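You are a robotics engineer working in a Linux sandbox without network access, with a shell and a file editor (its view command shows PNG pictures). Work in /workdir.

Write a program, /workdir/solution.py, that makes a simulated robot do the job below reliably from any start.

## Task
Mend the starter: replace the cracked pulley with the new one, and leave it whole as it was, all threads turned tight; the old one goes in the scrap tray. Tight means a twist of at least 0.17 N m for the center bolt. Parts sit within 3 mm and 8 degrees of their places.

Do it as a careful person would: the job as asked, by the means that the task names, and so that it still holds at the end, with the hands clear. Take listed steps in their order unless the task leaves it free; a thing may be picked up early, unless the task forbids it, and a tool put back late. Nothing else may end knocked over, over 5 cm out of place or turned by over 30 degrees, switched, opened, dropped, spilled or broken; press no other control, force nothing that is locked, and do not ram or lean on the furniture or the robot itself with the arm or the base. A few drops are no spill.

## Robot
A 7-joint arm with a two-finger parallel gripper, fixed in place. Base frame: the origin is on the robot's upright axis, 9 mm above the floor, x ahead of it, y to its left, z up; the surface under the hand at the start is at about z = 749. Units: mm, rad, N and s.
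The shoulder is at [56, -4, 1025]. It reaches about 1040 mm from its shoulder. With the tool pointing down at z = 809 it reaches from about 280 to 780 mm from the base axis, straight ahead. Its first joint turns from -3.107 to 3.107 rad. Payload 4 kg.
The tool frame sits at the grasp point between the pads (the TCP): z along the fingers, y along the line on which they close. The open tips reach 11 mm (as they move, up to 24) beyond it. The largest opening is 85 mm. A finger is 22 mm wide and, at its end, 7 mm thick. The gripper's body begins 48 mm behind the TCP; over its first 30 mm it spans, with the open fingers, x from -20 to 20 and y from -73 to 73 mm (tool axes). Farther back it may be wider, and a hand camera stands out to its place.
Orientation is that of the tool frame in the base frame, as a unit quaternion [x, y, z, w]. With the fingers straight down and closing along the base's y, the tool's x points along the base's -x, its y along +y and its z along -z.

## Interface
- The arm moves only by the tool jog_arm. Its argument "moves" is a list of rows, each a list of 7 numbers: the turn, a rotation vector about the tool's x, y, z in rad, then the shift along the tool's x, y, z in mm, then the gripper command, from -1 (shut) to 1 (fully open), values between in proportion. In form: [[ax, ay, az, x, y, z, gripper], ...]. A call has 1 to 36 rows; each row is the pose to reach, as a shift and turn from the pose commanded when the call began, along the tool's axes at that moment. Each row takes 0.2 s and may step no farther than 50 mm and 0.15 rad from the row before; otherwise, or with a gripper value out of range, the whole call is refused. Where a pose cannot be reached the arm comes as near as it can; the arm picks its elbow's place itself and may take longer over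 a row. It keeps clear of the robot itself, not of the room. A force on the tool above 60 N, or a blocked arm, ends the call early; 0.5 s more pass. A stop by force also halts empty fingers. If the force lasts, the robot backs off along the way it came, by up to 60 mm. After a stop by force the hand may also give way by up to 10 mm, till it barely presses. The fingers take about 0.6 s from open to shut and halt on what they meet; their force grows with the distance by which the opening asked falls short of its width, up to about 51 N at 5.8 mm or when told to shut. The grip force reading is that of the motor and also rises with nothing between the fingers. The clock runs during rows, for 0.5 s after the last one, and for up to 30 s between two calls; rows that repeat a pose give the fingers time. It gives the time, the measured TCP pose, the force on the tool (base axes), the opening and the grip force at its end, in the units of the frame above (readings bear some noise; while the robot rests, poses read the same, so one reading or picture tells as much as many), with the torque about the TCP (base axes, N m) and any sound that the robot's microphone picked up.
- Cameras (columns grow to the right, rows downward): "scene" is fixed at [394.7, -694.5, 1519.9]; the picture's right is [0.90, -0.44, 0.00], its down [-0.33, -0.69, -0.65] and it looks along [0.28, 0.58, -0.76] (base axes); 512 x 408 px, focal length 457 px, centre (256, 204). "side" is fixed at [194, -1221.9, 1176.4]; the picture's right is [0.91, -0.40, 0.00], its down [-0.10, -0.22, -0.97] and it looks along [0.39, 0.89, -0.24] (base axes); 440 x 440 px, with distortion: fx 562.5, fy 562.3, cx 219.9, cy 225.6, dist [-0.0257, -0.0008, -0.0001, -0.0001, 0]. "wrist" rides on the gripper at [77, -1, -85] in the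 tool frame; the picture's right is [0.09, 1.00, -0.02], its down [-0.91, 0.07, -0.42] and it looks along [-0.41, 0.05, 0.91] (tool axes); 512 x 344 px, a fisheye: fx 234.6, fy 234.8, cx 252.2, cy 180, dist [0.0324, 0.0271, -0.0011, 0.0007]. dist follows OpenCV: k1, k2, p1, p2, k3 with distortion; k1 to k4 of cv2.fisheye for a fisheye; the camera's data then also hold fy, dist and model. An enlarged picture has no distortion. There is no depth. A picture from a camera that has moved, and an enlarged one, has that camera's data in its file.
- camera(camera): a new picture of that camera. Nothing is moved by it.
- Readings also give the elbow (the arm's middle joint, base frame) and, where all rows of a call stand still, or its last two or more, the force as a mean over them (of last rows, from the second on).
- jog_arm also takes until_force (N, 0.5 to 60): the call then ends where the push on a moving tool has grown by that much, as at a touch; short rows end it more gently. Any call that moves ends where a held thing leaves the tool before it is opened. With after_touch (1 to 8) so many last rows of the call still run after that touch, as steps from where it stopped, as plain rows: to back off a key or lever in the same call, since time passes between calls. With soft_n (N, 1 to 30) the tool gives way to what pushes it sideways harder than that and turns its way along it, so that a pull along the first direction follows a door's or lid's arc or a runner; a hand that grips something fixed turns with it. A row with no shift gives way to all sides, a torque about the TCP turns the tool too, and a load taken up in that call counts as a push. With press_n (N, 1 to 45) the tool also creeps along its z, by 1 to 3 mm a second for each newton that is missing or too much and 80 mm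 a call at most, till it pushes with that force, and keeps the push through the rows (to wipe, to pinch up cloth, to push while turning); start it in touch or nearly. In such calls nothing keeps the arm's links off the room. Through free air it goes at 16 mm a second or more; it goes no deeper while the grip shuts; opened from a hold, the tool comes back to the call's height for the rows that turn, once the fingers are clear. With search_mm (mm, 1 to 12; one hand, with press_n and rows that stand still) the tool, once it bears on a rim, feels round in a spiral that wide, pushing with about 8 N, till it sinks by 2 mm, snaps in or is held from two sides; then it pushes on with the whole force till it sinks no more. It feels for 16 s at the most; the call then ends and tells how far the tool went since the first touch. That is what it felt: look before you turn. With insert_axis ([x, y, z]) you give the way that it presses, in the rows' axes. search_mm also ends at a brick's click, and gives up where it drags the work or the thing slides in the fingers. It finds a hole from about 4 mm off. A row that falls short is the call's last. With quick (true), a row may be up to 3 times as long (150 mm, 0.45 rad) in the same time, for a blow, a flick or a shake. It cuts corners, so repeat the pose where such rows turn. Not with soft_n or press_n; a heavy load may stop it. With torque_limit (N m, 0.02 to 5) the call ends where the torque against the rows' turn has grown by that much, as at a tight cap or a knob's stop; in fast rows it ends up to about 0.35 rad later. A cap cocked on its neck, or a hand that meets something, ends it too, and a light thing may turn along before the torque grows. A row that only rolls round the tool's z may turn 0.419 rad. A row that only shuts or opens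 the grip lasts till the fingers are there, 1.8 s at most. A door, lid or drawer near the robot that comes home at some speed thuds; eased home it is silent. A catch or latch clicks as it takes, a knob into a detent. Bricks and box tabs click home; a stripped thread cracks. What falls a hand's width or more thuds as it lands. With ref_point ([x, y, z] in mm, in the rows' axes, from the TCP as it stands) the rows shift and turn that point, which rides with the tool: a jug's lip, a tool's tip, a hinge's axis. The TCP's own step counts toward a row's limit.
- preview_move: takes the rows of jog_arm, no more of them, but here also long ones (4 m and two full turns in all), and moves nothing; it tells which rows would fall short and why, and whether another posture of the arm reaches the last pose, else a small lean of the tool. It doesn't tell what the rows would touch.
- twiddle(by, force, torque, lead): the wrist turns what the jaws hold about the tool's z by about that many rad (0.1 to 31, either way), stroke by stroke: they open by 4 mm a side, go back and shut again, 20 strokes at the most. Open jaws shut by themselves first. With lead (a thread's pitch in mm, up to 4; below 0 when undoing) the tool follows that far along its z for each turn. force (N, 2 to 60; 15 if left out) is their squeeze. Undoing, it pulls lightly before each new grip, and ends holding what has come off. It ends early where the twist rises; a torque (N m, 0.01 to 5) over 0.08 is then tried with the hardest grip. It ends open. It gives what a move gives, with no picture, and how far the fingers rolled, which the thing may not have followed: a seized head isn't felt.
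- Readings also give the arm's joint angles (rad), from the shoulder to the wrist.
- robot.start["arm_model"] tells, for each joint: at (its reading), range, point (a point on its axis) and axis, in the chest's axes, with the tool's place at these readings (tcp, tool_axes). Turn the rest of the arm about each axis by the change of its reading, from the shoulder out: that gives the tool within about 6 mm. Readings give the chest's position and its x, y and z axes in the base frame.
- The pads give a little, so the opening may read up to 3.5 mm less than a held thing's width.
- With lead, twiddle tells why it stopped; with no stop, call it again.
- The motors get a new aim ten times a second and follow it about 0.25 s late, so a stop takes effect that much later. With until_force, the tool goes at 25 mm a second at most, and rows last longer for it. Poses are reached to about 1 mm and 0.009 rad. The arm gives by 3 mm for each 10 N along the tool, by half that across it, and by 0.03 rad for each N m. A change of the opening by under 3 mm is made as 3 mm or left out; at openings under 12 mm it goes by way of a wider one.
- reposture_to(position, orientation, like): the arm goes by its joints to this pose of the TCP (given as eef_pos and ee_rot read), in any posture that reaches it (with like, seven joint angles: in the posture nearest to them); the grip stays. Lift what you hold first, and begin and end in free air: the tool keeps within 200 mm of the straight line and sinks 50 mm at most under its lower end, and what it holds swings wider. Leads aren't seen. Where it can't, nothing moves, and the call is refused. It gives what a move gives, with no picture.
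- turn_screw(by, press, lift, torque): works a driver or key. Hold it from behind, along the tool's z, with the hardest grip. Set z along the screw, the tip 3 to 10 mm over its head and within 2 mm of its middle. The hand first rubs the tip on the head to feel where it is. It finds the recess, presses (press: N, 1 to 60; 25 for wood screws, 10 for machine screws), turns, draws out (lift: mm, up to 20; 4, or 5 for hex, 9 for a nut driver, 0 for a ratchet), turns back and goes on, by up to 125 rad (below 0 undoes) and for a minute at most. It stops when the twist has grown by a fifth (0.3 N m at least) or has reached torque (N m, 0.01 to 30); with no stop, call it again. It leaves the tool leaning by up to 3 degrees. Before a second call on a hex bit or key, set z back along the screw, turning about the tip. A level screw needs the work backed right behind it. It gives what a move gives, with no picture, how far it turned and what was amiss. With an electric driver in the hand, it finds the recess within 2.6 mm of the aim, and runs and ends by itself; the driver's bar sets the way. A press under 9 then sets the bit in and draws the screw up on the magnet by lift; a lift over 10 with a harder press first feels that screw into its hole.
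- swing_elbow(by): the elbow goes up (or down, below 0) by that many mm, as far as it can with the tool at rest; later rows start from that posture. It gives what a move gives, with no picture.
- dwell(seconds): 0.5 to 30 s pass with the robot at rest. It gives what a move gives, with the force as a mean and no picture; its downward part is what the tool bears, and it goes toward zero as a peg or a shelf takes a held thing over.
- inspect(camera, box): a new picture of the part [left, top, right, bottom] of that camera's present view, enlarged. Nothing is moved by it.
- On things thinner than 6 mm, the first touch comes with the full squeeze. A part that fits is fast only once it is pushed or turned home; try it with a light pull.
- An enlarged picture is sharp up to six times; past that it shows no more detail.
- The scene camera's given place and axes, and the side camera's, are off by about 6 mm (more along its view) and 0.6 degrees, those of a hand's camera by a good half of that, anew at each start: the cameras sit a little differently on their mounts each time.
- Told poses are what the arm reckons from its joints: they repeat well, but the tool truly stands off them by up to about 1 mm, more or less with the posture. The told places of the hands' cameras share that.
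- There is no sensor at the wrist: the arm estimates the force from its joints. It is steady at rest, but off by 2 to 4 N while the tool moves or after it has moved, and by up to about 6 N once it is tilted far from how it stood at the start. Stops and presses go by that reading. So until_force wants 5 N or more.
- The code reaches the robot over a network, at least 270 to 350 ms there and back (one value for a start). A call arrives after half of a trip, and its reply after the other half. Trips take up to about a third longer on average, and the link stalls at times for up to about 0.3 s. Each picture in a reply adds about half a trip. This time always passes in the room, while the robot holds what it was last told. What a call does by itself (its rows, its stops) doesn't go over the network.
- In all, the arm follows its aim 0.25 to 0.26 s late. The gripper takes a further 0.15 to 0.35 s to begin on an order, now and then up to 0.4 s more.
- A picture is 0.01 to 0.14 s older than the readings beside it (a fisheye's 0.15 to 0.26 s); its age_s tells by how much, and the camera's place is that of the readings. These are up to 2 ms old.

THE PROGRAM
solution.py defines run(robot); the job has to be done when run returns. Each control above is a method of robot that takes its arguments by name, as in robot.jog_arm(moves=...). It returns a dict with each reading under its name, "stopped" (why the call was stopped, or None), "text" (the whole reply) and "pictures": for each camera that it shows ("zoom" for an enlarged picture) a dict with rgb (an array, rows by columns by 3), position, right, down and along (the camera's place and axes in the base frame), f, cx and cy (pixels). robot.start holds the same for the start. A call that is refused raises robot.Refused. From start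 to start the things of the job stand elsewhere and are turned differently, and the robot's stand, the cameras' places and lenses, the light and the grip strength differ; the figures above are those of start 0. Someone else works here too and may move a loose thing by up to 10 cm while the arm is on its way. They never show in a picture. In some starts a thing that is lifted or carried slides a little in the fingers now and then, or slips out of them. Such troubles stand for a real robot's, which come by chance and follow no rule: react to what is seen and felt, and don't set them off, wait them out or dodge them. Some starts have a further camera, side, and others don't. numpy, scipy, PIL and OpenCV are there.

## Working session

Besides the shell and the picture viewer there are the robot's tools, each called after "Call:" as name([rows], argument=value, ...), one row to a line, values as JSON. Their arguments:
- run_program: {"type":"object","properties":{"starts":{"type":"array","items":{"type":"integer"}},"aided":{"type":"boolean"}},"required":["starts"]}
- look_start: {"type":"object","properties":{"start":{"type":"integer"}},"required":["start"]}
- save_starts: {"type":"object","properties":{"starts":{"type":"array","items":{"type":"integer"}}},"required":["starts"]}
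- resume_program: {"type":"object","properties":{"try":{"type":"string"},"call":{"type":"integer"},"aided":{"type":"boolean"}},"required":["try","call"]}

Start 0 reads:
time_s: 0.0
eef_pos: [460.3, 2.1, 1031.4]
ee_rot: [0.001, 1.0, 0.0, 0.001]
ft_force: [0.0, -0.1, 0.0]
torque: [0.01, -0.01, -0.01]
opening: 85.1
grip_force: 0.0
joint angles: [-0.833, 0.843, -1.716, 1.604, 0.836, 1.655, 2.279]
elbow: [259.0, -238.0, 1309.2]
chest position: [0.0, 0.0, 1024.9]
chest axes: [[1.0, -0.0004, 0.0], [0.0004, 1.0, 0.0], [0.0, 0.0, 1.0]]
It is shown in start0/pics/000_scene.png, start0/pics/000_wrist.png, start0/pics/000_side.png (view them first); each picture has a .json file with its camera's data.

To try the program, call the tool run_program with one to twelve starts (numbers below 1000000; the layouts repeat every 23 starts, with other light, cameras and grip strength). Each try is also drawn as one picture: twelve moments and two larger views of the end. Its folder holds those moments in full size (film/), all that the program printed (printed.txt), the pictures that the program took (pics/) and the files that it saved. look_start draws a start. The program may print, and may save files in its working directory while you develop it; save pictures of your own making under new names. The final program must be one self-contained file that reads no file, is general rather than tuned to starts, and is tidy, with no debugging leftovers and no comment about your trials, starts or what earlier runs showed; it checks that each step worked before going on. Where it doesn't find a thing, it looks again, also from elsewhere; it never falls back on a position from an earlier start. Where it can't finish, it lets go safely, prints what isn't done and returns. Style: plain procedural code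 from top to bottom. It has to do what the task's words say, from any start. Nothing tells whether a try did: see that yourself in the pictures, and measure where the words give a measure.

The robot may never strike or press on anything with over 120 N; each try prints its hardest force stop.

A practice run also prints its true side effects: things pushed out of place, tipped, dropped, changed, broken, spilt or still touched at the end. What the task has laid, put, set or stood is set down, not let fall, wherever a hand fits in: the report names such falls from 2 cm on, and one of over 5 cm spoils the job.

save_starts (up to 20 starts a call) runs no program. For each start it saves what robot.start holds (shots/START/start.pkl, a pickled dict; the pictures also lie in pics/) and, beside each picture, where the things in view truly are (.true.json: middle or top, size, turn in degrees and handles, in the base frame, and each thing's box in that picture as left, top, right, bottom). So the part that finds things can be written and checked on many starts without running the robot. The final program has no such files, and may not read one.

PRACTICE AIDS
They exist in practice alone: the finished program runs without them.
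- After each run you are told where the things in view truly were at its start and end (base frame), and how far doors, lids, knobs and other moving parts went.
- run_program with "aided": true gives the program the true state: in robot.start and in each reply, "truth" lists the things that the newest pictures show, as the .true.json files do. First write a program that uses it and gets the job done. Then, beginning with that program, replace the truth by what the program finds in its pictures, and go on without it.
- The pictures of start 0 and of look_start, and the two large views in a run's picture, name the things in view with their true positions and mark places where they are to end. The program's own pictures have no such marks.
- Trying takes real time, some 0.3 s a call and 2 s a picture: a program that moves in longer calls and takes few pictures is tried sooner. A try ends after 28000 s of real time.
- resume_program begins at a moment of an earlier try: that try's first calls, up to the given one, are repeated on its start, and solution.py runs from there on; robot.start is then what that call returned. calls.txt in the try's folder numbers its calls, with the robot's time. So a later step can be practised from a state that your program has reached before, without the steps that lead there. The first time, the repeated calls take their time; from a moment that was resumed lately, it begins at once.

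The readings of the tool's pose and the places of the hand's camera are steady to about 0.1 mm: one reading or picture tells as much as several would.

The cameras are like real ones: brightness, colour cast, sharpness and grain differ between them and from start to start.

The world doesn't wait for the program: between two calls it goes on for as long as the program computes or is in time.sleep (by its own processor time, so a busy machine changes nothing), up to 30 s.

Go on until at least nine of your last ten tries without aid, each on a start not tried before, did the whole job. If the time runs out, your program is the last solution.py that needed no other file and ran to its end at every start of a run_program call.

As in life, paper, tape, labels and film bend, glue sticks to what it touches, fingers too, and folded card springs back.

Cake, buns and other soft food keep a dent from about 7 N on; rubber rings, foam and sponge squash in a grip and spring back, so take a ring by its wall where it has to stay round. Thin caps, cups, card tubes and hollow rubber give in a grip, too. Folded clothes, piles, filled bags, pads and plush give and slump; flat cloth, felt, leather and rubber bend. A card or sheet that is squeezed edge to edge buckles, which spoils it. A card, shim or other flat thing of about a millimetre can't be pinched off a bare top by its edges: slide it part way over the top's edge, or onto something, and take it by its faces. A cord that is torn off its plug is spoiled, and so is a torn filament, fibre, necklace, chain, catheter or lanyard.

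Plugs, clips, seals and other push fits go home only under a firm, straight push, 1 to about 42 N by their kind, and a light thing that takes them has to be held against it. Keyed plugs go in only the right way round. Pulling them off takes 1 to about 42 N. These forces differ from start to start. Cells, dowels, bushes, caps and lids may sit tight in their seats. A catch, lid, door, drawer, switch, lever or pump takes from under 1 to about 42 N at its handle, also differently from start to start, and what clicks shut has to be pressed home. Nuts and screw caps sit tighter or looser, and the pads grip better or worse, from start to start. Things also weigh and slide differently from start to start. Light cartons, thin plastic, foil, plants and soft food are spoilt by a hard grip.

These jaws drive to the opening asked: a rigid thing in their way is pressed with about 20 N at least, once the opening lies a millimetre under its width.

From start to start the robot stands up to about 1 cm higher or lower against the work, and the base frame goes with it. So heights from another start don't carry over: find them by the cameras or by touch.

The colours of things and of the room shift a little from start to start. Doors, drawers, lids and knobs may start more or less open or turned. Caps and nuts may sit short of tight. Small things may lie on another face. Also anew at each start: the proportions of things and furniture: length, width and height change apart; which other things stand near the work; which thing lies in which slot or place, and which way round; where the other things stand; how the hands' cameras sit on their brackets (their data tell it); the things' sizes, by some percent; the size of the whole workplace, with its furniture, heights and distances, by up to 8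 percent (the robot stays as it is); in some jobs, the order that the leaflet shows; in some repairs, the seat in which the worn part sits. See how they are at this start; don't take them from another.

```bash
cd /workdir; ls -laR . | head -50; cat start0/pics/*.json; nproc; free -g; python3 -V
```

```text
.:
total 16
drwxr-xr-x  4 agent agent 4096 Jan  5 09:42 .
drwxr-xr-x 22 root  root  4096 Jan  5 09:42 ..
drwxr-xr-x  2 agent agent 4096 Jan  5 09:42 pics
drwxr-xr-x  3 agent agent 4096 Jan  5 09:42 start0

./pics:
total 8
drwxr-xr-x 2 agent agent 4096 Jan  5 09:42 .
drwxr-xr-x 4 agent agent 4096 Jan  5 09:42 ..

./start0:
total 12
drwxr-xr-x 3 agent agent 4096 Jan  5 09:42 .
drwxr-xr-x 4 agent agent 4096 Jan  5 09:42 ..
drwxr-xr-x 2 agent agent 4096 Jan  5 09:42 pics

./start0/pics:
total 932
drwxr-xr-x 2 agent agent   4096 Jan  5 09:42 .
drwxr-xr-x 3 agent agent   4096 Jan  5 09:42 ..
-rw-r--r-- 1 agent agent    195 Jan  1  1970 000_scene.json
-rw-r--r-- 1 agent agent 352628 Jan  1  1970 000_scene.png
-rw-r--r-- 1 agent agent    278 Jan  1  1970 000_side.json
-rw-r--r-- 1 agent agent 292189 Jan  1  1970 000_side.png
-rw-r--r-- 1 agent agent    269 Jan  1  1970 000_wrist.json
-rw-r--r-- 1 agent agent 281123 Jan  1  1970 000_wrist.png
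{"position": [394.7, -694.5, 1519.9], "right": [0.8993, -0.4373, 0.0], "down": [-0.3341, -0.687, -0.6452], "along": [0.2822, 0.5803, -0.764], "f": 456.8, "cx": 256.0, "cy": 204.0, "age_s": 0.014}{"position": [194.0, -1221.9, 1176.4], "right": [0.9146, -0.4044, 0.0], "down": [-0.0968, -0.2189, -0.9709], "along": [0.3927, 0.888, -0.2393], "f": 562.5, "cx": 219.9, "cy": 225.6, "fy": 562.3, "dist": [-0.0257, -0.0008, -0.0001, -0.0001, 0], "model": "radial", "age_s": 0.033}{"position": [383.3, 1.8, 1115.8], "right": [-0.0867, 0.9961, 0.017], "down": [0.9057, 0.0717, 0.4176], "along": [0.4149, 0.0516, -0.9084], "f": 234.6, "cx": 252.2, "cy": 180.0, "fy": 234.8, "dist": [0.0324, 0.0271, -0.0011, 0.0007], "model": "fisheye", "age_s": 0.225}2
               total        used        free      shared  buff/cache   available
Mem:               3           0           3           0           0           3
Swap:              0           0           0
Python 3.13.15
```

View /workdir/start0/pics/000_scene.png

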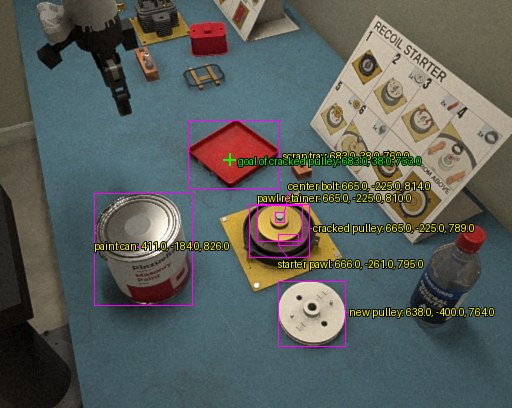

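View /workdir/start0/pics/000_wrist.png

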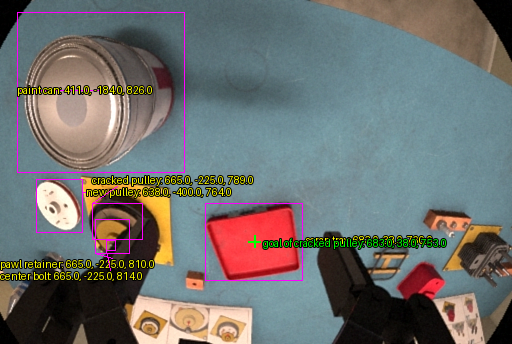

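View /workdir/start0/pics/000_side.png

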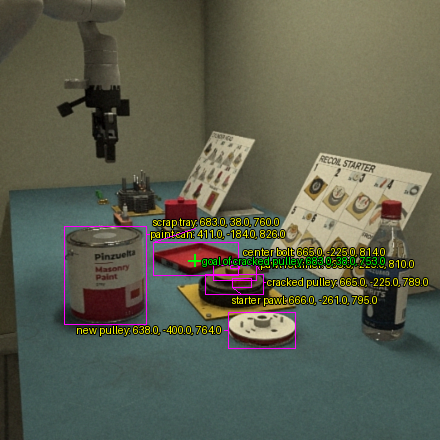

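Call:
save_starts(starts=[0,1,2,3,4,5,6,7,8,9,10,11,12,13,14,15,16,17,18,19])

```text
shots/0: start.pkl, pics/000_scene.true.json, pics/000_wrist.true.json, pics/000_side.true.json
shots/1: start.pkl, pics/000_scene.true.json, pics/000_wrist.true.json, pics/000_side.true.json
shots/2: start.pkl, pics/000_scene.true.json, pics/000_wrist.true.json, pics/000_side.true.json
shots/3: start.pkl, pics/000_scene.true.json, pics/000_wrist.true.json, pics/000_side.true.json
shots/4: start.pkl, pics/000_scene.true.json, pics/000_wrist.true.json, pics/000_side.true.json
shots/5: start.pkl, pics/000_scene.true.json, pics/000_wrist.true.json, pics/000_side.true.json
shots/6: start.pkl, pics/000_scene.true.json, pics/000_wrist.true.json, pics/000_side.true.json
shots/7: start.pkl, pics/000_scene.true.json, pics/000_wrist.true.json, pics/000_side.true.json
shots/8: start.pkl, pics/000_scene.true.json, pics/000_wrist.true.json, pics/000_side.true.json
shots/9: start.pkl, pics/000_scene.true.json, pics/000_wrist.true.json, pics/000_side.true.json
shots/10: start.pkl, pics/000_scene.true.json, pics/000_wrist.true.json, pics/000_side.true.json
shots/11: start.pkl, pics/000_scene.true.json, pics/000_wrist.true.json, pics/000_side.true.json
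shots/12: start.pkl, pics/000_scene.true.json, pics/000_wrist.true.json, pics/000_side.true.json
shots/13: start.pkl, pics/000_scene.true.json, pics/000_wrist.true.json, pics/000_side.true.json
shots/14: start.pkl, pics/000_scene.true.json, pics/000_wrist.true.json, pics/000_side.true.json
shots/15: start.pkl, pics/000_scene.true.json, pics/000_wrist.true.json, pics/000_side.true.json
shots/16: start.pkl, pics/000_scene.true.json, pics/000_wrist.true.json, pics/000_side.true.json
shots/17: start.pkl, pics/000_scene.true.json, pics/000_wrist.true.json, pics/000_side.true.json
shots/18: start.pkl, pics/000_scene.true.json, pics/000_wrist.true.json, pics/000_side.true.json
shots/19: start.pkl, pics/000_scene.true.json, pics/000_wrist.true.json, pics/000_side.true.json
```

```bash
cd /workdir; ls -R shots/0; cat shots/0/pics/000_scene.true.json; echo; cat shots/1/pics/000_scene.true.json; python3 -c "
import pickle
d=pickle.load(open('shots/0/start.pkl','rb'))
for k,v in d.items():
    if k!='pictures': print(k,v)
"; pip list 2>/dev/null
```

```text
shots/0:
pics
start.pkl

shots/0/pics:
000_scene.json
000_scene.png
000_scene.true.json
000_side.json
000_side.png
000_side.true.json
000_wrist.json
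000_wrist.png
000_wrist.true.json
{"time_s": 0.0, "things": [{"name": "new pulley", "centre": [638.0, -400.0, 764.0], "size": [119.0, 119.0, 30.0], "yaw": 13.0, "tilt": 0, "foot_top_z": [749.0, 779.0], "box": [278, 281, 345, 346]}, {"name": "starter pawl", "centre": [666.0, -261.0, 795.0], "size": [13.0, 44.0, 11.0], "yaw": -93.0, "tilt": 0, "foot_top_z": [790.0, 801.0], "box": [278, 234, 298, 245]}, {"name": "starter pawl", "centre": [664.0, -189.0, 795.0], "size": [13.0, 44.0, 11.0], "yaw": 87.0, "tilt": 0, "foot_top_z": [790.0, 801.0]}, {"name": "pawl retainer", "centre": [665.0, -225.0, 810.0], "size": [87.0, 87.0, 14.0], "yaw": -93.0, "tilt": 0, "foot_top_z": [803.0, 818.0], "box": [257, 205, 302, 241]}, {"name": "center bolt", "centre": [665.0, -225.0, 814.0], "size": [18.0, 18.0, 26.0], "yaw": -93.0, "tilt": 0, "foot_top_z": [802.0, 827.0], "box": [275, 212, 284, 222]}, {"name": "cracked pulley", "centre": [665.0, -225.0, 789.0], "size": [119.0, 119.0, 30.0], "yaw": -93.0, "tilt": 0, "foot_top_z": [774.0, 804.0], "box": [249, 204, 309, 257]}, {"name": "scrap tray", "top": [683.0, 38.0, 753.0], "size": [153.0, 153.0], "yaw": -73.0}, {"name": "brake fluid bottle", "centre": [377.0, -152.0, 859.0], "size": [114.0, 56.0, 220.0], "yaw": -39.0, "tilt": 0, "foot_top_z": [749.0, 969.0], "box": [81, 185, 162, 280]}, {"name": "scrap tray", "centre": [683.0, 38.0, 760.0], "size": [158.0, 158.0, 22.0], "yaw": -73.0, "tilt": 0, "foot_top_z": [749.0, 771.0], "box": [188, 120, 279, 188]}]}
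{"time_s": 0.0, "things": [{"name": "new pulley", "centre": [566.0, -95.0, 725.0], "size": [109.0, 109.0, 27.0], "yaw": -33.0, "tilt": 0, "foot_top_z": [712.0, 739.0], "box": [197, 270, 259, 328]}, {"name": "starter pawl", "centre": [778.0, -40.0, 754.0], "size": [12.0, 40.0, 10.0], "yaw": -77.0, "tilt": 0, "foot_top_z": [749.0, 759.0], "box": [305, 214, 321, 227]}, {"name": "pawl retainer", "centre": [768.0, -9.0, 768.0], "size": [80.0, 80.0, 13.0], "yaw": -77.0, "tilt": 0, "foot_top_z": [761.0, 775.0], "box": [280, 191, 322, 224]}, {"name": "center bolt", "centre": [768.0, -9.0, 772.0], "size": [17.0, 17.0, 24.0], "yaw": -77.0, "tilt": 0, "foot_top_z": [760.0, 784.0], "box": [297, 198, 306, 207]}, {"name": "cracked pulley", "centre": [768.0, -9.0, 748.0], "size": [109.0, 109.0, 27.0], "yaw": -77.0, "tilt": 0, "foot_top_z": [735.0, 762.0], "box": [272, 190, 329, 239]}, {"name": "scrap tray", "top": [649.0, 221.0, 715.0], "size": [140.0, 140.0], "yaw": -60.0}, {"name": "brake fluid bottle", "centre": [420.0, 53.0, 821.0], "size": [113.0, 56.0, 218.0], "yaw": 40.0, "tilt": 0, "foot_top_z": [712.0, 930.0], "box": [79, 190, 147, 296]}, {"name": "scrap tray", "centre": [649.0, 221.0, 722.0], "size": [146.0, 146.0, 20.0], "yaw": -60.0, "tilt": 0, "foot_top_z": [712.0, 732.0], "box": [151, 131, 242, 202]}]}stopped None
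text time_s: 0.0
eef_pos: [460.3, 2.1, 1031.4]
ee_rot: [0.001, 1.0, 0.0, 0.001]
ft_force: [0.0, -0.1, 0.0]
torque: [0.01, -0.01, -0.01]
opening: 85.1
grip_force: 0.0
joint angles: [-0.833, 0.843, -1.716, 1.604, 0.836, 1.655, 2.279]
elbow: [259.0, -238.0, 1309.2]
chest position: [0.0, 0.0, 1024.9]
chest axes: [[1.0, -0.0004, 0.0], [0.0004, 1.0, 0.0], [0.0, 0.0, 1.0]]
time_s 0.0
eef_pos [460.3, 2.1, 1031.4]
ee_rot [0.001, 1.0, 0.0, 0.001]
ft_force [0.0, -0.1, 0.0]
torque [0.01, -0.01, -0.01]
opening 85.1
grip_force 0.0
joint angles [-0.833, 0.843, -1.716, 1.604, 0.836, 1.655, 2.279]
elbow [259.0, -238.0, 1309.2]
chest position [0.0, 0.0, 1024.9]
chest axes [[1.0, -0.0004, 0.0], [0.0004, 1.0, 0.0], [0.0, 0.0, 1.0]]
arm_model {'at': [-0.83322, 0.84352, -1.71618, 1.60466, 0.83654, 1.65475, 2.27957], 'range': [[-3.05433, 3.05433], [-2.19911, 2.19911], [-3.05433, 3.05433], [0.03491, 2.53073], [-3.05433, 3.05433], [-2.04204, 2.04204], [-3.05433, 3.05433]], 'point': [[60.0, 0.0, -128.4], [56.0, -3.6, 0.0], [157.0, -124.2, 139.9], [259.2, -238.0, 284.5], [391.2, -78.2, 307.0], [459.9, 1.9, 316.1], [460.1, 2.2, 148.6]], 'axis': [[0.0, 0.0, 1.0], [0.7401, 0.6725, 0.0], [-0.5024, 0.5528, -0.6649], [-0.5496, 0.3894, 0.7391], [-0.6501, -0.7551, -0.0856], [-0.7578, 0.6525, -0.0008], [-0.0017, -0.0008, 1.0]], 'slides': [False, False, False, False, False, False, False], 'tcp': [460.3, 2.3, 6.6], 'tool_axes': [[-1.0, 0.0021, -0.0017], [0.0021, 1.0, 0.0008], [0.0017, 0.0008, -1.0]]}
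```

Call:
save_starts(starts=[20,21,22])

```text
shots/20: start.pkl, pics/000_scene.true.json, pics/000_wrist.true.json, pics/000_side.true.json
shots/21: start.pkl, pics/000_scene.true.json, pics/000_wrist.true.json, pics/000_side.true.json
shots/22: start.pkl, pics/000_scene.true.json, pics/000_wrist.true.json, pics/000_side.true.json
```

```bash
cd /workdir; mkdir -p dev; cat > dev/mont.py <<'E'
import cv2,sys,numpy as np
def mont(files,out,cols=4,scale=1.0,labels=None):
    ims=[]
    for i,f in enumerate(files):
        im=cv2.imread(f) if isinstance(f,str) else f
        im=cv2.resize(im,None,fx=scale,fy=scale,interpolation=cv2.INTER_AREA if scale<1 else cv2.INTER_CUBIC)
        cv2.putText(im,str(labels[i]) if labels else str(i),(5,18),0,0.6,(0,255,255),2)
        ims.append(im)
    h=max(i.shape[0] for i in ims);w=max(i.shape[1] for i in ims)
    rows=(len(ims)+cols-1)//cols
    M=np.zeros((rows*h,cols*w,3),np.uint8)
    for i,im in enumerate(ims):
        M[i//cols*h:i//cols*h+im.shape[0],i%cols*w:i%cols*w+im.shape[1]]=im
    cv2.imwrite(out,M)
if __name__=='__main__':
    mont(sys.argv[4:],sys.argv[1],int(sys.argv[2]),float(sys.argv[3]))
E
python3 dev/mont.py dev/a.png 4 1 shots/{0..11}/pics/000_scene.png; python3 dev/mont.py dev/b.png 4 1 shots/{12..22}/pics/000_scene.png; python3 dev/mont.py dev/c.png 4 1 shots/{0..11}/pics/000_wrist.png
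python3 - <<'E'
import json,pickle
for s in range(23):
    T={}
    for c in ['scene','wrist','side']:
        for t in json.load(open(f'shots/{s}/pics/000_{c}.true.json'))['things']:
            if 'centre' in t: T[(t['name'],tuple(t['centre']))]=t
    d=pickle.load(open(f'shots/{s}/start.pkl','rb'))
    print(s,d['eef_pos'],list(d['pictures']),d['pictures']['scene']['position'],d['pictures']['scene']['f'])
    for k,t in T.items(): print('   ',t['name'],t['centre'],t['size'],t['yaw'],t['tilt'],t['foot_top_z'])
E
```

```text
0 [460.3, 2.1, 1031.4] ['scene', 'wrist', 'side'] [ 394.7 -694.5 1519.9] 456.8
    new pulley [638.0, -400.0, 764.0] [119.0, 119.0, 30.0] 13.0 0 [749.0, 779.0]
    starter pawl [666.0, -261.0, 795.0] [13.0, 44.0, 11.0] -93.0 0 [790.0, 801.0]
    starter pawl [664.0, -189.0, 795.0] [13.0, 44.0, 11.0] 87.0 0 [790.0, 801.0]
    pawl retainer [665.0, -225.0, 810.0] [87.0, 87.0, 14.0] -93.0 0 [803.0, 818.0]
    center bolt [665.0, -225.0, 814.0] [18.0, 18.0, 26.0] -93.0 0 [802.0, 827.0]
    cracked pulley [665.0, -225.0, 789.0] [119.0, 119.0, 30.0] -93.0 0 [774.0, 804.0]
    brake fluid bottle [377.0, -152.0, 859.0] [114.0, 56.0, 220.0] -39.0 0 [749.0, 969.0]
    scrap tray [683.0, 38.0, 760.0] [158.0, 158.0, 22.0] -73.0 0 [749.0, 771.0]
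1 [459.8, -17.1, 1034.8] ['scene', 'wrist', 'side'] [ 404.5 -497.1 1573.6] 522.0
    new pulley [566.0, -95.0, 725.0] [109.0, 109.0, 27.0] -33.0 0 [712.0, 739.0]
    starter pawl [778.0, -40.0, 754.0] [12.0, 40.0, 10.0] -77.0 0 [749.0, 759.0]
    pawl retainer [768.0, -9.0, 768.0] [80.0, 80.0, 13.0] -77.0 0 [761.0, 775.0]
    center bolt [768.0, -9.0, 772.0] [17.0, 17.0, 24.0] -77.0 0 [760.0, 784.0]
    cracked pulley [768.0, -9.0, 748.0] [109.0, 109.0, 27.0] -77.0 0 [735.0, 762.0]
    brake fluid bottle [420.0, 53.0, 821.0] [113.0, 56.0, 218.0] 40.0 0 [712.0, 930.0]
    scrap tray [649.0, 221.0, 722.0] [146.0, 146.0, 20.0] -60.0 0 [712.0, 732.0]
2 [482.0, -85.2, 1027.4] ['scene', 'wrist', 'side'] [ 491.8 -682.9 1631.9] 449.8
    new pulley [624.0, -391.0, 773.0] [124.0, 124.0, 31.0] 9.0 0 [758.0, 789.0]
    starter pawl [706.0, -231.0, 806.0] [13.0, 46.0, 11.0] -82.0 0 [800.0, 812.0]
    starter pawl [690.0, -158.0, 806.0] [13.0, 46.0, 11.0] 98.0 0 [800.0, 812.0]
    pawl retainer [698.0, -195.0, 822.0] [91.0, 91.0, 15.0] -82.0 0 [814.0, 829.0]
    center bolt [698.0, -195.0, 826.0] [19.0, 19.0, 27.0] -82.0 0 [813.0, 839.0]
    cracked pulley [698.0, -195.0, 799.0] [124.0, 124.0, 31.0] -82.0 0 [784.0, 815.0]
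    brake fluid bottle [493.0, -68.0, 867.0] [113.0, 56.0, 218.0] 141.0 0 [758.0, 976.0]
    paint can [386.0, -259.0, 834.0] [144.0, 144.0, 152.0] -15.0 0 [758.0, 910.0]
    scrap tray [719.0, 98.0, 769.0] [166.0, 166.0, 23.0] -75.0 0 [758.0, 781.0]
3 [359.3, 110.7, 1166.7] ['scene', 'wrist', 'side'] [  -4.7 -553.1 1639.6] 413.8
    new pulley [460.0, -494.0, 809.0] [119.0, 119.0, 30.0] 84.0 0 [794.0, 824.0]
    starter pawl [602.0, -391.0, 840.0] [13.0, 44.0, 11.0] -99.0 0 [835.0, 846.0]
    starter pawl [608.0, -319.0, 840.0] [13.0, 44.0, 11.0] 81.0 0 [835.0, 846.0]
    pawl retainer [605.0, -355.0, 855.0] [87.0, 87.0, 14.0] -99.0 0 [848.0, 862.0]
    center bolt [605.0, -355.0, 859.0] [18.0, 18.0, 26.0] -99.0 0 [847.0, 872.0]
    cracked pulley [605.0, -355.0, 834.0] [119.0, 119.0, 30.0] -99.0 0 [819.0, 849.0]
4 [392.8, 187.9, 1094.9] ['scene', 'wrist', 'side'] [ 128.7 -506.6 1472.2] 492.9
    new pulley [638.0, -324.0, 743.0] [109.0, 109.0, 27.0] -13.0 0 [730.0, 757.0]
    starter pawl [661.0, -135.0, 772.0] [12.0, 40.0, 10.0] -94.0 0 [767.0, 777.0]
    pawl retainer [661.0, -103.0, 786.0] [80.0, 80.0, 13.0] -94.0 0 [779.0, 792.0]
    center bolt [661.0, -103.0, 789.0] [17.0, 17.0, 24.0] -94.0 0 [778.0, 801.0]
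    cracked pulley [661.0, -103.0, 766.0] [109.0, 109.0, 27.0] -94.0 0 [752.0, 779.0]
    brake fluid bottle [386.0, 143.0, 837.0] [111.0, 55.0, 215.0] 28.0 0 [730.0, 944.0]
    scrap tray [615.0, 124.0, 740.0] [145.0, 145.0, 20.0] -92.0 0 [730.0, 750.0]
5 [542.8, -28.4, 999.2] ['scene', 'wrist', 'side'] [ -46.3  840.9 1628.5] 560.5
    new pulley [614.0, 350.0, 735.0] [121.0, 121.0, 29.0] 138.0 0 [720.0, 750.0]
    starter pawl [643.0, 148.0, 766.0] [13.0, 45.0, 11.0] 95.0 0 [760.0, 771.0]
    pawl retainer [649.0, 112.0, 781.0] [88.0, 88.0, 14.0] -85.0 0 [773.0, 788.0]
    center bolt [649.0, 112.0, 785.0] [19.0, 19.0, 25.0] -85.0 0 [772.0, 797.0]
    cracked pulley [649.0, 112.0, 759.0] [121.0, 121.0, 29.0] -85.0 0 [745.0, 774.0]
    scrap tray [574.0, -142.0, 731.0] [161.0, 161.0, 21.0] -106.0 0 [720.0, 742.0]
    chain lube can [426.0, 241.0, 812.0] [69.0, 69.0, 183.0] 65.0 0 [720.0, 903.0]
    leaflet [910.0, 83.0, 858.0] [437.0, 200.0, 276.0] -92.0 0 [720.0, 996.0]
6 [196.0, -408.7, 1032.1] ['scene', 'wrist', 'side'] [ 412.7  488.8 1387.8] 485.3
    new pulley [627.0, 30.0, 722.0] [122.0, 122.0, 30.0] -121.0 0 [706.0, 737.0]
    starter pawl [635.0, -386.0, 754.0] [13.0, 45.0, 11.0] -95.0 0 [748.0, 759.0]
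    starter pawl [636.0, -313.0, 754.0] [13.0, 45.0, 11.0] 85.0 0 [748.0, 759.0]
    pawl retainer [636.0, -349.0, 769.0] [89.0, 89.0, 15.0] -95.0 0 [762.0, 776.0]
    center bolt [636.0, -349.0, 773.0] [19.0, 19.0, 26.0] -95.0 0 [760.0, 787.0]
    cracked pulley [636.0, -349.0, 747.0] [122.0, 122.0, 30.0] -95.0 0 [732.0, 762.0]
7 [-30.1, -375.1, 1059.5] ['scene', 'wrist', 'side'] [ 548.   168.4 1599.4] 486.9
    new pulley [203.0, -665.0, 743.0] [116.0, 116.0, 32.0] 97.0 0 [727.0, 759.0]
    starter pawl [429.0, -573.0, 777.0] [12.0, 43.0, 12.0] -139.0 0 [771.0, 783.0]
    starter pawl [478.0, -523.0, 777.0] [12.0, 43.0, 12.0] 41.0 0 [771.0, 783.0]
    pawl retainer [454.0, -548.0, 793.0] [85.0, 85.0, 16.0] -139.0 0 [785.0, 801.0]
    center bolt [454.0, -548.0, 798.0] [18.0, 18.0, 28.0] -139.0 0 [784.0, 812.0]
    cracked pulley [454.0, -548.0, 770.0] [116.0, 116.0, 32.0] -139.0 0 [753.0, 786.0]
8 [316.3, -334.6, 939.3] ['scene', 'wrist', 'side'] [ 308.2 -867.2 1371.4] 470.4
    new pulley [675.0, 22.0, 676.0] [107.0, 107.0, 27.0] 31.0 0 [663.0, 690.0]
    starter pawl [688.0, -300.0, 704.0] [11.0, 40.0, 10.0] -88.0 0 [699.0, 709.0]
    starter pawl [681.0, -236.0, 704.0] [11.0, 40.0, 10.0] 92.0 0 [699.0, 709.0]
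    pawl retainer [685.0, -268.0, 718.0] [78.0, 78.0, 13.0] -88.0 0 [711.0, 724.0]
    center bolt [685.0, -268.0, 722.0] [16.0, 16.0, 23.0] -88.0 0 [710.0, 733.0]
    cracked pulley [685.0, -268.0, 699.0] [107.0, 107.0, 27.0] -88.0 0 [685.0, 712.0]
    chain lube can [371.0, -379.0, 744.0] [61.0, 61.0, 163.0] -108.0 0 [663.0, 826.0]
    scrap tray [625.0, -461.0, 673.0] [142.0, 142.0, 20.0] -76.0 0 [663.0, 683.0]
9 [459.3, 33.8, 1109.0] ['scene', 'wrist', 'side'] [ 441.5 -701.5 1617.2] 410.2
    new pulley [626.0, 105.0, 822.0] [119.0, 119.0, 31.0] -101.0 0 [806.0, 838.0]
    starter pawl [734.0, -189.0, 855.0] [13.0, 44.0, 12.0] -76.0 0 [849.0, 861.0]
    starter pawl [712.0, -121.0, 855.0] [13.0, 44.0, 12.0] 104.0 0 [849.0, 861.0]
    pawl retainer [723.0, -155.0, 871.0] [87.0, 87.0, 15.0] -76.0 0 [863.0, 879.0]
    center bolt [723.0, -155.0, 875.0] [18.0, 18.0, 27.0] -76.0 0 [862.0, 889.0]
    cracked pulley [723.0, -155.0, 848.0] [119.0, 119.0, 31.0] -76.0 0 [833.0, 864.0]
    spark plug socket [501.0, -67.0, 856.0] [30.0, 29.0, 100.0] -90.0 0 [806.0, 907.0]
10 [372.6, -387.7, 912.3] ['scene', 'wrist', 'side'] [ 366.4  472.  1282. ] 495.5
    new pulley [467.0, -447.0, 655.0] [116.0, 116.0, 29.0] -46.0 0 [641.0, 670.0]
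    starter pawl [572.0, -313.0, 685.0] [12.0, 43.0, 11.0] -95.0 0 [680.0, 691.0]
    starter pawl [573.0, -243.0, 685.0] [12.0, 43.0, 11.0] 85.0 0 [680.0, 691.0]
    pawl retainer [572.0, -278.0, 700.0] [85.0, 85.0, 14.0] -95.0 0 [693.0, 707.0]
    center bolt [572.0, -278.0, 704.0] [18.0, 18.0, 25.0] -95.0 0 [692.0, 717.0]
    cracked pulley [572.0, -278.0, 679.0] [116.0, 116.0, 29.0] -95.0 0 [665.0, 694.0]
    chain lube can [371.0, -258.0, 722.0] [61.0, 61.0, 162.0] 70.0 0 [641.0, 803.0]
11 [360.2, 108.0, 1162.6] ['scene', 'wrist', 'side'] [  435.  -1040.   1742.3] 560.5
    new pulley [656.0, 207.0, 807.0] [126.0, 126.0, 31.0] 89.0 0 [791.0, 822.0]
    starter pawl [672.0, -125.0, 839.0] [13.0, 47.0, 11.0] -79.0 0 [834.0, 845.0]
    starter pawl [652.0, -51.0, 839.0] [13.0, 47.0, 11.0] 101.0 0 [834.0, 845.0]
    pawl retainer [662.0, -88.0, 855.0] [93.0, 93.0, 15.0] -79.0 0 [848.0, 863.0]
    center bolt [662.0, -88.0, 859.0] [19.0, 19.0, 27.0] -79.0 0 [846.0, 873.0]
    cracked pulley [662.0, -88.0, 833.0] [126.0, 126.0, 31.0] -79.0 0 [817.0, 848.0]
    spray can [477.0, 125.0, 893.0] [68.0, 68.0, 203.0] -150.0 0 [791.0, 995.0]
12 [488.5, -238.7, 1009.2] ['scene', 'wrist', 'side'] [-176.7 -596.9 1535.5] 465.0
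    new pulley [493.0, -314.0, 747.0] [112.0, 112.0, 28.0] -18.0 0 [733.0, 761.0]
    starter pawl [357.0, -556.0, 777.0] [12.0, 42.0, 10.0] -129.0 0 [771.0, 782.0]
    starter pawl [396.0, -500.0, 777.0] [12.0, 42.0, 10.0] 51.0 0 [771.0, 782.0]
    pawl retainer [377.0, -528.0, 791.0] [82.0, 82.0, 14.0] -129.0 0 [784.0, 798.0]
    center bolt [377.0, -528.0, 795.0] [17.0, 17.0, 24.0] -129.0 0 [783.0, 807.0]
    cracked pulley [377.0, -528.0, 770.0] [112.0, 112.0, 28.0] -129.0 0 [756.0, 785.0]
    spray can [291.0, -237.0, 825.0] [61.0, 61.0, 184.0] 58.0 0 [733.0, 917.0]
    cover gasket [757.0, -114.0, 741.0] [83.0, 109.0, 2.0] -129.0 0 [733.0, 749.0]
    spark plug [709.0, 14.0, 779.0] [22.0, 19.0, 61.0] -129.0 0 [749.0, 809.0]
    paint can [152.0, -377.0, 806.0] [139.0, 139.0, 147.0] 125.0 0 [733.0, 880.0]
13 [472.9, -145.4, 1090.4] ['scene', 'wrist', 'side'] [ 181.7  764.3 1876.7] 560.5
    new pulley [680.0, -254.0, 794.0] [122.0, 122.0, 30.0] 158.0 0 [779.0, 809.0]
    starter pawl [744.0, -116.0, 826.0] [13.0, 45.0, 11.0] -79.0 0 [820.0, 831.0]
    starter pawl [724.0, -45.0, 826.0] [13.0, 45.0, 11.0] 101.0 0 [820.0, 831.0]
    pawl retainer [734.0, -80.0, 841.0] [89.0, 89.0, 15.0] -79.0 0 [834.0, 848.0]
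    center bolt [734.0, -80.0, 845.0] [19.0, 19.0, 26.0] -79.0 0 [832.0, 859.0]
    cracked pulley [734.0, -80.0, 819.0] [122.0, 122.0, 30.0] -79.0 0 [804.0, 834.0]
    mineral spirits bottle [500.0, -59.0, 910.0] [81.0, 81.0, 263.0] -58.0 0 [779.0, 1041.0]
    spark plug socket [568.0, 66.0, 830.0] [31.0, 30.0, 102.0] -133.0 0 [779.0, 881.0]
14 [123.0, -443.0, 1048.9] ['scene', 'wrist', 'side'] [ 420.6  445.3 1558.3] 491.8
    new pulley [304.0, -477.0, 753.0] [117.0, 117.0, 29.0] -85.0 0 [738.0, 768.0]
    starter pawl [544.0, -439.0, 784.0] [12.0, 43.0, 11.0] -102.0 0 [778.0, 789.0]
    starter pawl [553.0, -369.0, 784.0] [12.0, 43.0, 11.0] 78.0 0 [778.0, 789.0]
    pawl retainer [548.0, -404.0, 799.0] [86.0, 86.0, 14.0] -102.0 0 [792.0, 806.0]
    center bolt [548.0, -404.0, 803.0] [18.0, 18.0, 25.0] -102.0 0 [790.0, 816.0]
    cracked pulley [548.0, -404.0, 778.0] [117.0, 117.0, 29.0] -102.0 0 [763.0, 792.0]
15 [313.0, -336.8, 1056.7] ['scene', 'wrist', 'side'] [ 244.8  701.4 1582.7] 560.5
    new pulley [377.0, -425.0, 711.0] [124.0, 124.0, 31.0] -98.0 0 [695.0, 726.0]
    starter pawl [603.0, -387.0, 743.0] [13.0, 46.0, 11.0] -104.0 0 [737.0, 749.0]
    starter pawl [616.0, -313.0, 743.0] [13.0, 46.0, 11.0] 76.0 0 [737.0, 749.0]
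    pawl retainer [609.0, -350.0, 759.0] [91.0, 91.0, 15.0] -104.0 0 [751.0, 766.0]
    center bolt [609.0, -350.0, 763.0] [19.0, 19.0, 27.0] -104.0 0 [750.0, 777.0]
    cracked pulley [609.0, -350.0, 736.0] [124.0, 124.0, 31.0] -104.0 0 [721.0, 752.0]
    spark plug socket [365.0, -123.0, 742.0] [28.0, 27.0, 93.0] 136.0 0 [695.0, 788.0]
16 [490.4, -186.2, 921.2] ['scene', 'wrist', 'side'] [ -53.6 -588.7 1471. ] 540.7
    new pulley [358.0, -307.0, 672.0] [109.0, 109.0, 27.0] -84.0 0 [658.0, 685.0]
    starter pawl [573.0, -318.0, 700.0] [12.0, 40.0, 10.0] -102.0 0 [695.0, 705.0]
    pawl retainer [577.0, -286.0, 714.0] [80.0, 80.0, 13.0] -102.0 0 [708.0, 721.0]
    center bolt [577.0, -286.0, 718.0] [17.0, 17.0, 24.0] -102.0 0 [706.0, 730.0]
    cracked pulley [577.0, -286.0, 695.0] [109.0, 109.0, 27.0] -102.0 0 [681.0, 708.0]
    scrap tray [579.0, -39.0, 668.0] [145.0, 145.0, 20.0] -88.0 0 [658.0, 678.0]
    leaflet [747.0, -450.0, 780.0] [386.0, 177.0, 244.0] -107.0 0 [658.0, 902.0]
17 [501.7, -209.5, 1026.3] ['scene', 'wrist', 'side'] [  70.1  394.2 1455.9] 545.3
    new pulley [735.0, 136.0, 693.0] [121.0, 121.0, 30.0] 136.0 0 [678.0, 708.0]
    starter pawl [727.0, -230.0, 725.0] [13.0, 45.0, 11.0] -80.0 0 [719.0, 730.0]
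    starter pawl [710.0, -160.0, 725.0] [13.0, 45.0, 11.0] 100.0 0 [719.0, 730.0]
    pawl retainer [718.0, -195.0, 740.0] [88.0, 88.0, 15.0] -80.0 0 [733.0, 748.0]
    center bolt [718.0, -195.0, 744.0] [19.0, 19.0, 26.0] -80.0 0 [731.0, 758.0]
    cracked pulley [718.0, -195.0, 718.0] [121.0, 121.0, 30.0] -80.0 0 [703.0, 733.0]
    scrap tray [474.0, -330.0, 689.0] [161.0, 161.0, 22.0] -108.0 0 [678.0, 700.0]
18 [194.8, -416.9, 1085.9] ['scene', 'wrist', 'side'] [  -58.4 -1049.7  1603.4] 560.5
    new pulley [532.0, -497.0, 770.0] [116.0, 116.0, 29.0] -175.0 0 [756.0, 785.0]
    starter pawl [588.0, -345.0, 801.0] [12.0, 43.0, 11.0] -104.0 0 [795.0, 806.0]
    starter pawl [599.0, -277.0, 801.0] [12.0, 43.0, 11.0] 76.0 0 [795.0, 806.0]
    pawl retainer [593.0, -311.0, 815.0] [85.0, 85.0, 14.0] -104.0 0 [808.0, 822.0]
    center bolt [593.0, -311.0, 819.0] [18.0, 18.0, 25.0] -104.0 0 [807.0, 832.0]
    cracked pulley [593.0, -311.0, 794.0] [116.0, 116.0, 29.0] -104.0 0 [780.0, 809.0]
19 [289.5, -305.1, 1106.7] ['scene', 'wrist', 'side'] [ 239.8  330.6 1489.9] 505.5
    new pulley [679.0, -387.0, 764.0] [117.0, 117.0, 29.0] -180.0 0 [749.0, 779.0]
    starter pawl [671.0, -258.0, 795.0] [12.0, 43.0, 11.0] -84.0 0 [789.0, 800.0]
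    starter pawl [658.0, -189.0, 795.0] [12.0, 43.0, 11.0] 96.0 0 [789.0, 800.0]
    pawl retainer [665.0, -223.0, 809.0] [86.0, 86.0, 14.0] -84.0 0 [802.0, 817.0]
    center bolt [665.0, -223.0, 814.0] [18.0, 18.0, 25.0] -84.0 0 [801.0, 826.0]
    cracked pulley [665.0, -223.0, 788.0] [117.0, 117.0, 29.0] -84.0 0 [774.0, 803.0]
    paint can [399.0, -251.0, 825.0] [144.0, 144.0, 151.0] 0.0 0 [749.0, 901.0]
20 [393.5, -185.6, 1160.6] ['scene', 'wrist', 'side'] [-174.8 -423.6 1582.6] 449.4
    new pulley [272.0, -670.0, 818.0] [126.0, 126.0, 29.0] -154.0 0 [804.0, 832.0]
    starter pawl [386.0, -567.0, 848.0] [13.0, 47.0, 11.0] -148.0 0 [843.0, 853.0]
    starter pawl [447.0, -521.0, 848.0] [13.0, 47.0, 11.0] 32.0 0 [843.0, 853.0]
    pawl retainer [417.0, -544.0, 863.0] [93.0, 93.0, 14.0] -148.0 0 [856.0, 870.0]
    center bolt [417.0, -544.0, 867.0] [19.0, 19.0, 25.0] -148.0 0 [854.0, 879.0]
    cracked pulley [417.0, -544.0, 842.0] [126.0, 126.0, 29.0] -148.0 0 [828.0, 856.0]
    scrap tray [615.0, -353.0, 814.0] [168.0, 168.0, 21.0] -168.0 0 [804.0, 825.0]
21 [344.4, -353.3, 1012.1] ['scene', 'wrist', 'side'] [ 338.   642.1 1438.1] 485.1
    new pulley [643.0, -349.0, 752.0] [124.0, 124.0, 31.0] 37.0 0 [737.0, 768.0]
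    starter pawl [690.0, -202.0, 785.0] [13.0, 46.0, 11.0] -81.0 0 [779.0, 791.0]
    starter pawl [673.0, -129.0, 785.0] [13.0, 46.0, 11.0] 99.0 0 [779.0, 791.0]
    pawl retainer [682.0, -165.0, 801.0] [91.0, 91.0, 15.0] -81.0 0 [793.0, 808.0]
    center bolt [682.0, -165.0, 805.0] [19.0, 19.0, 27.0] -81.0 0 [792.0, 818.0]
    cracked pulley [682.0, -165.0, 778.0] [124.0, 124.0, 31.0] -81.0 0 [763.0, 794.0]
    chain lube can [460.0, -115.0, 822.0] [64.0, 64.0, 170.0] 69.0 0 [737.0, 906.0]
22 [253.1, -362.1, 1053.7] ['scene', 'wrist', 'side'] [ 211.7 -775.  1436.9] 460.7
    new pulley [587.0, 110.0, 756.0] [105.0, 105.0, 26.0] -11.0 0 [743.0, 770.0]
    starter pawl [657.0, -206.0, 784.0] [11.0, 39.0, 10.0] -88.0 0 [779.0, 789.0]
    starter pawl [650.0, -143.0, 784.0] [11.0, 39.0, 10.0] 92.0 0 [779.0, 789.0]
    pawl retainer [654.0, -175.0, 798.0] [77.0, 77.0, 13.0] -88.0 0 [791.0, 804.0]
    center bolt [654.0, -175.0, 801.0] [16.0, 16.0, 23.0] -88.0 0 [790.0, 813.0]
    cracked pulley [654.0, -175.0, 778.0] [105.0, 105.0, 26.0] -88.0 0 [765.0, 792.0]
```

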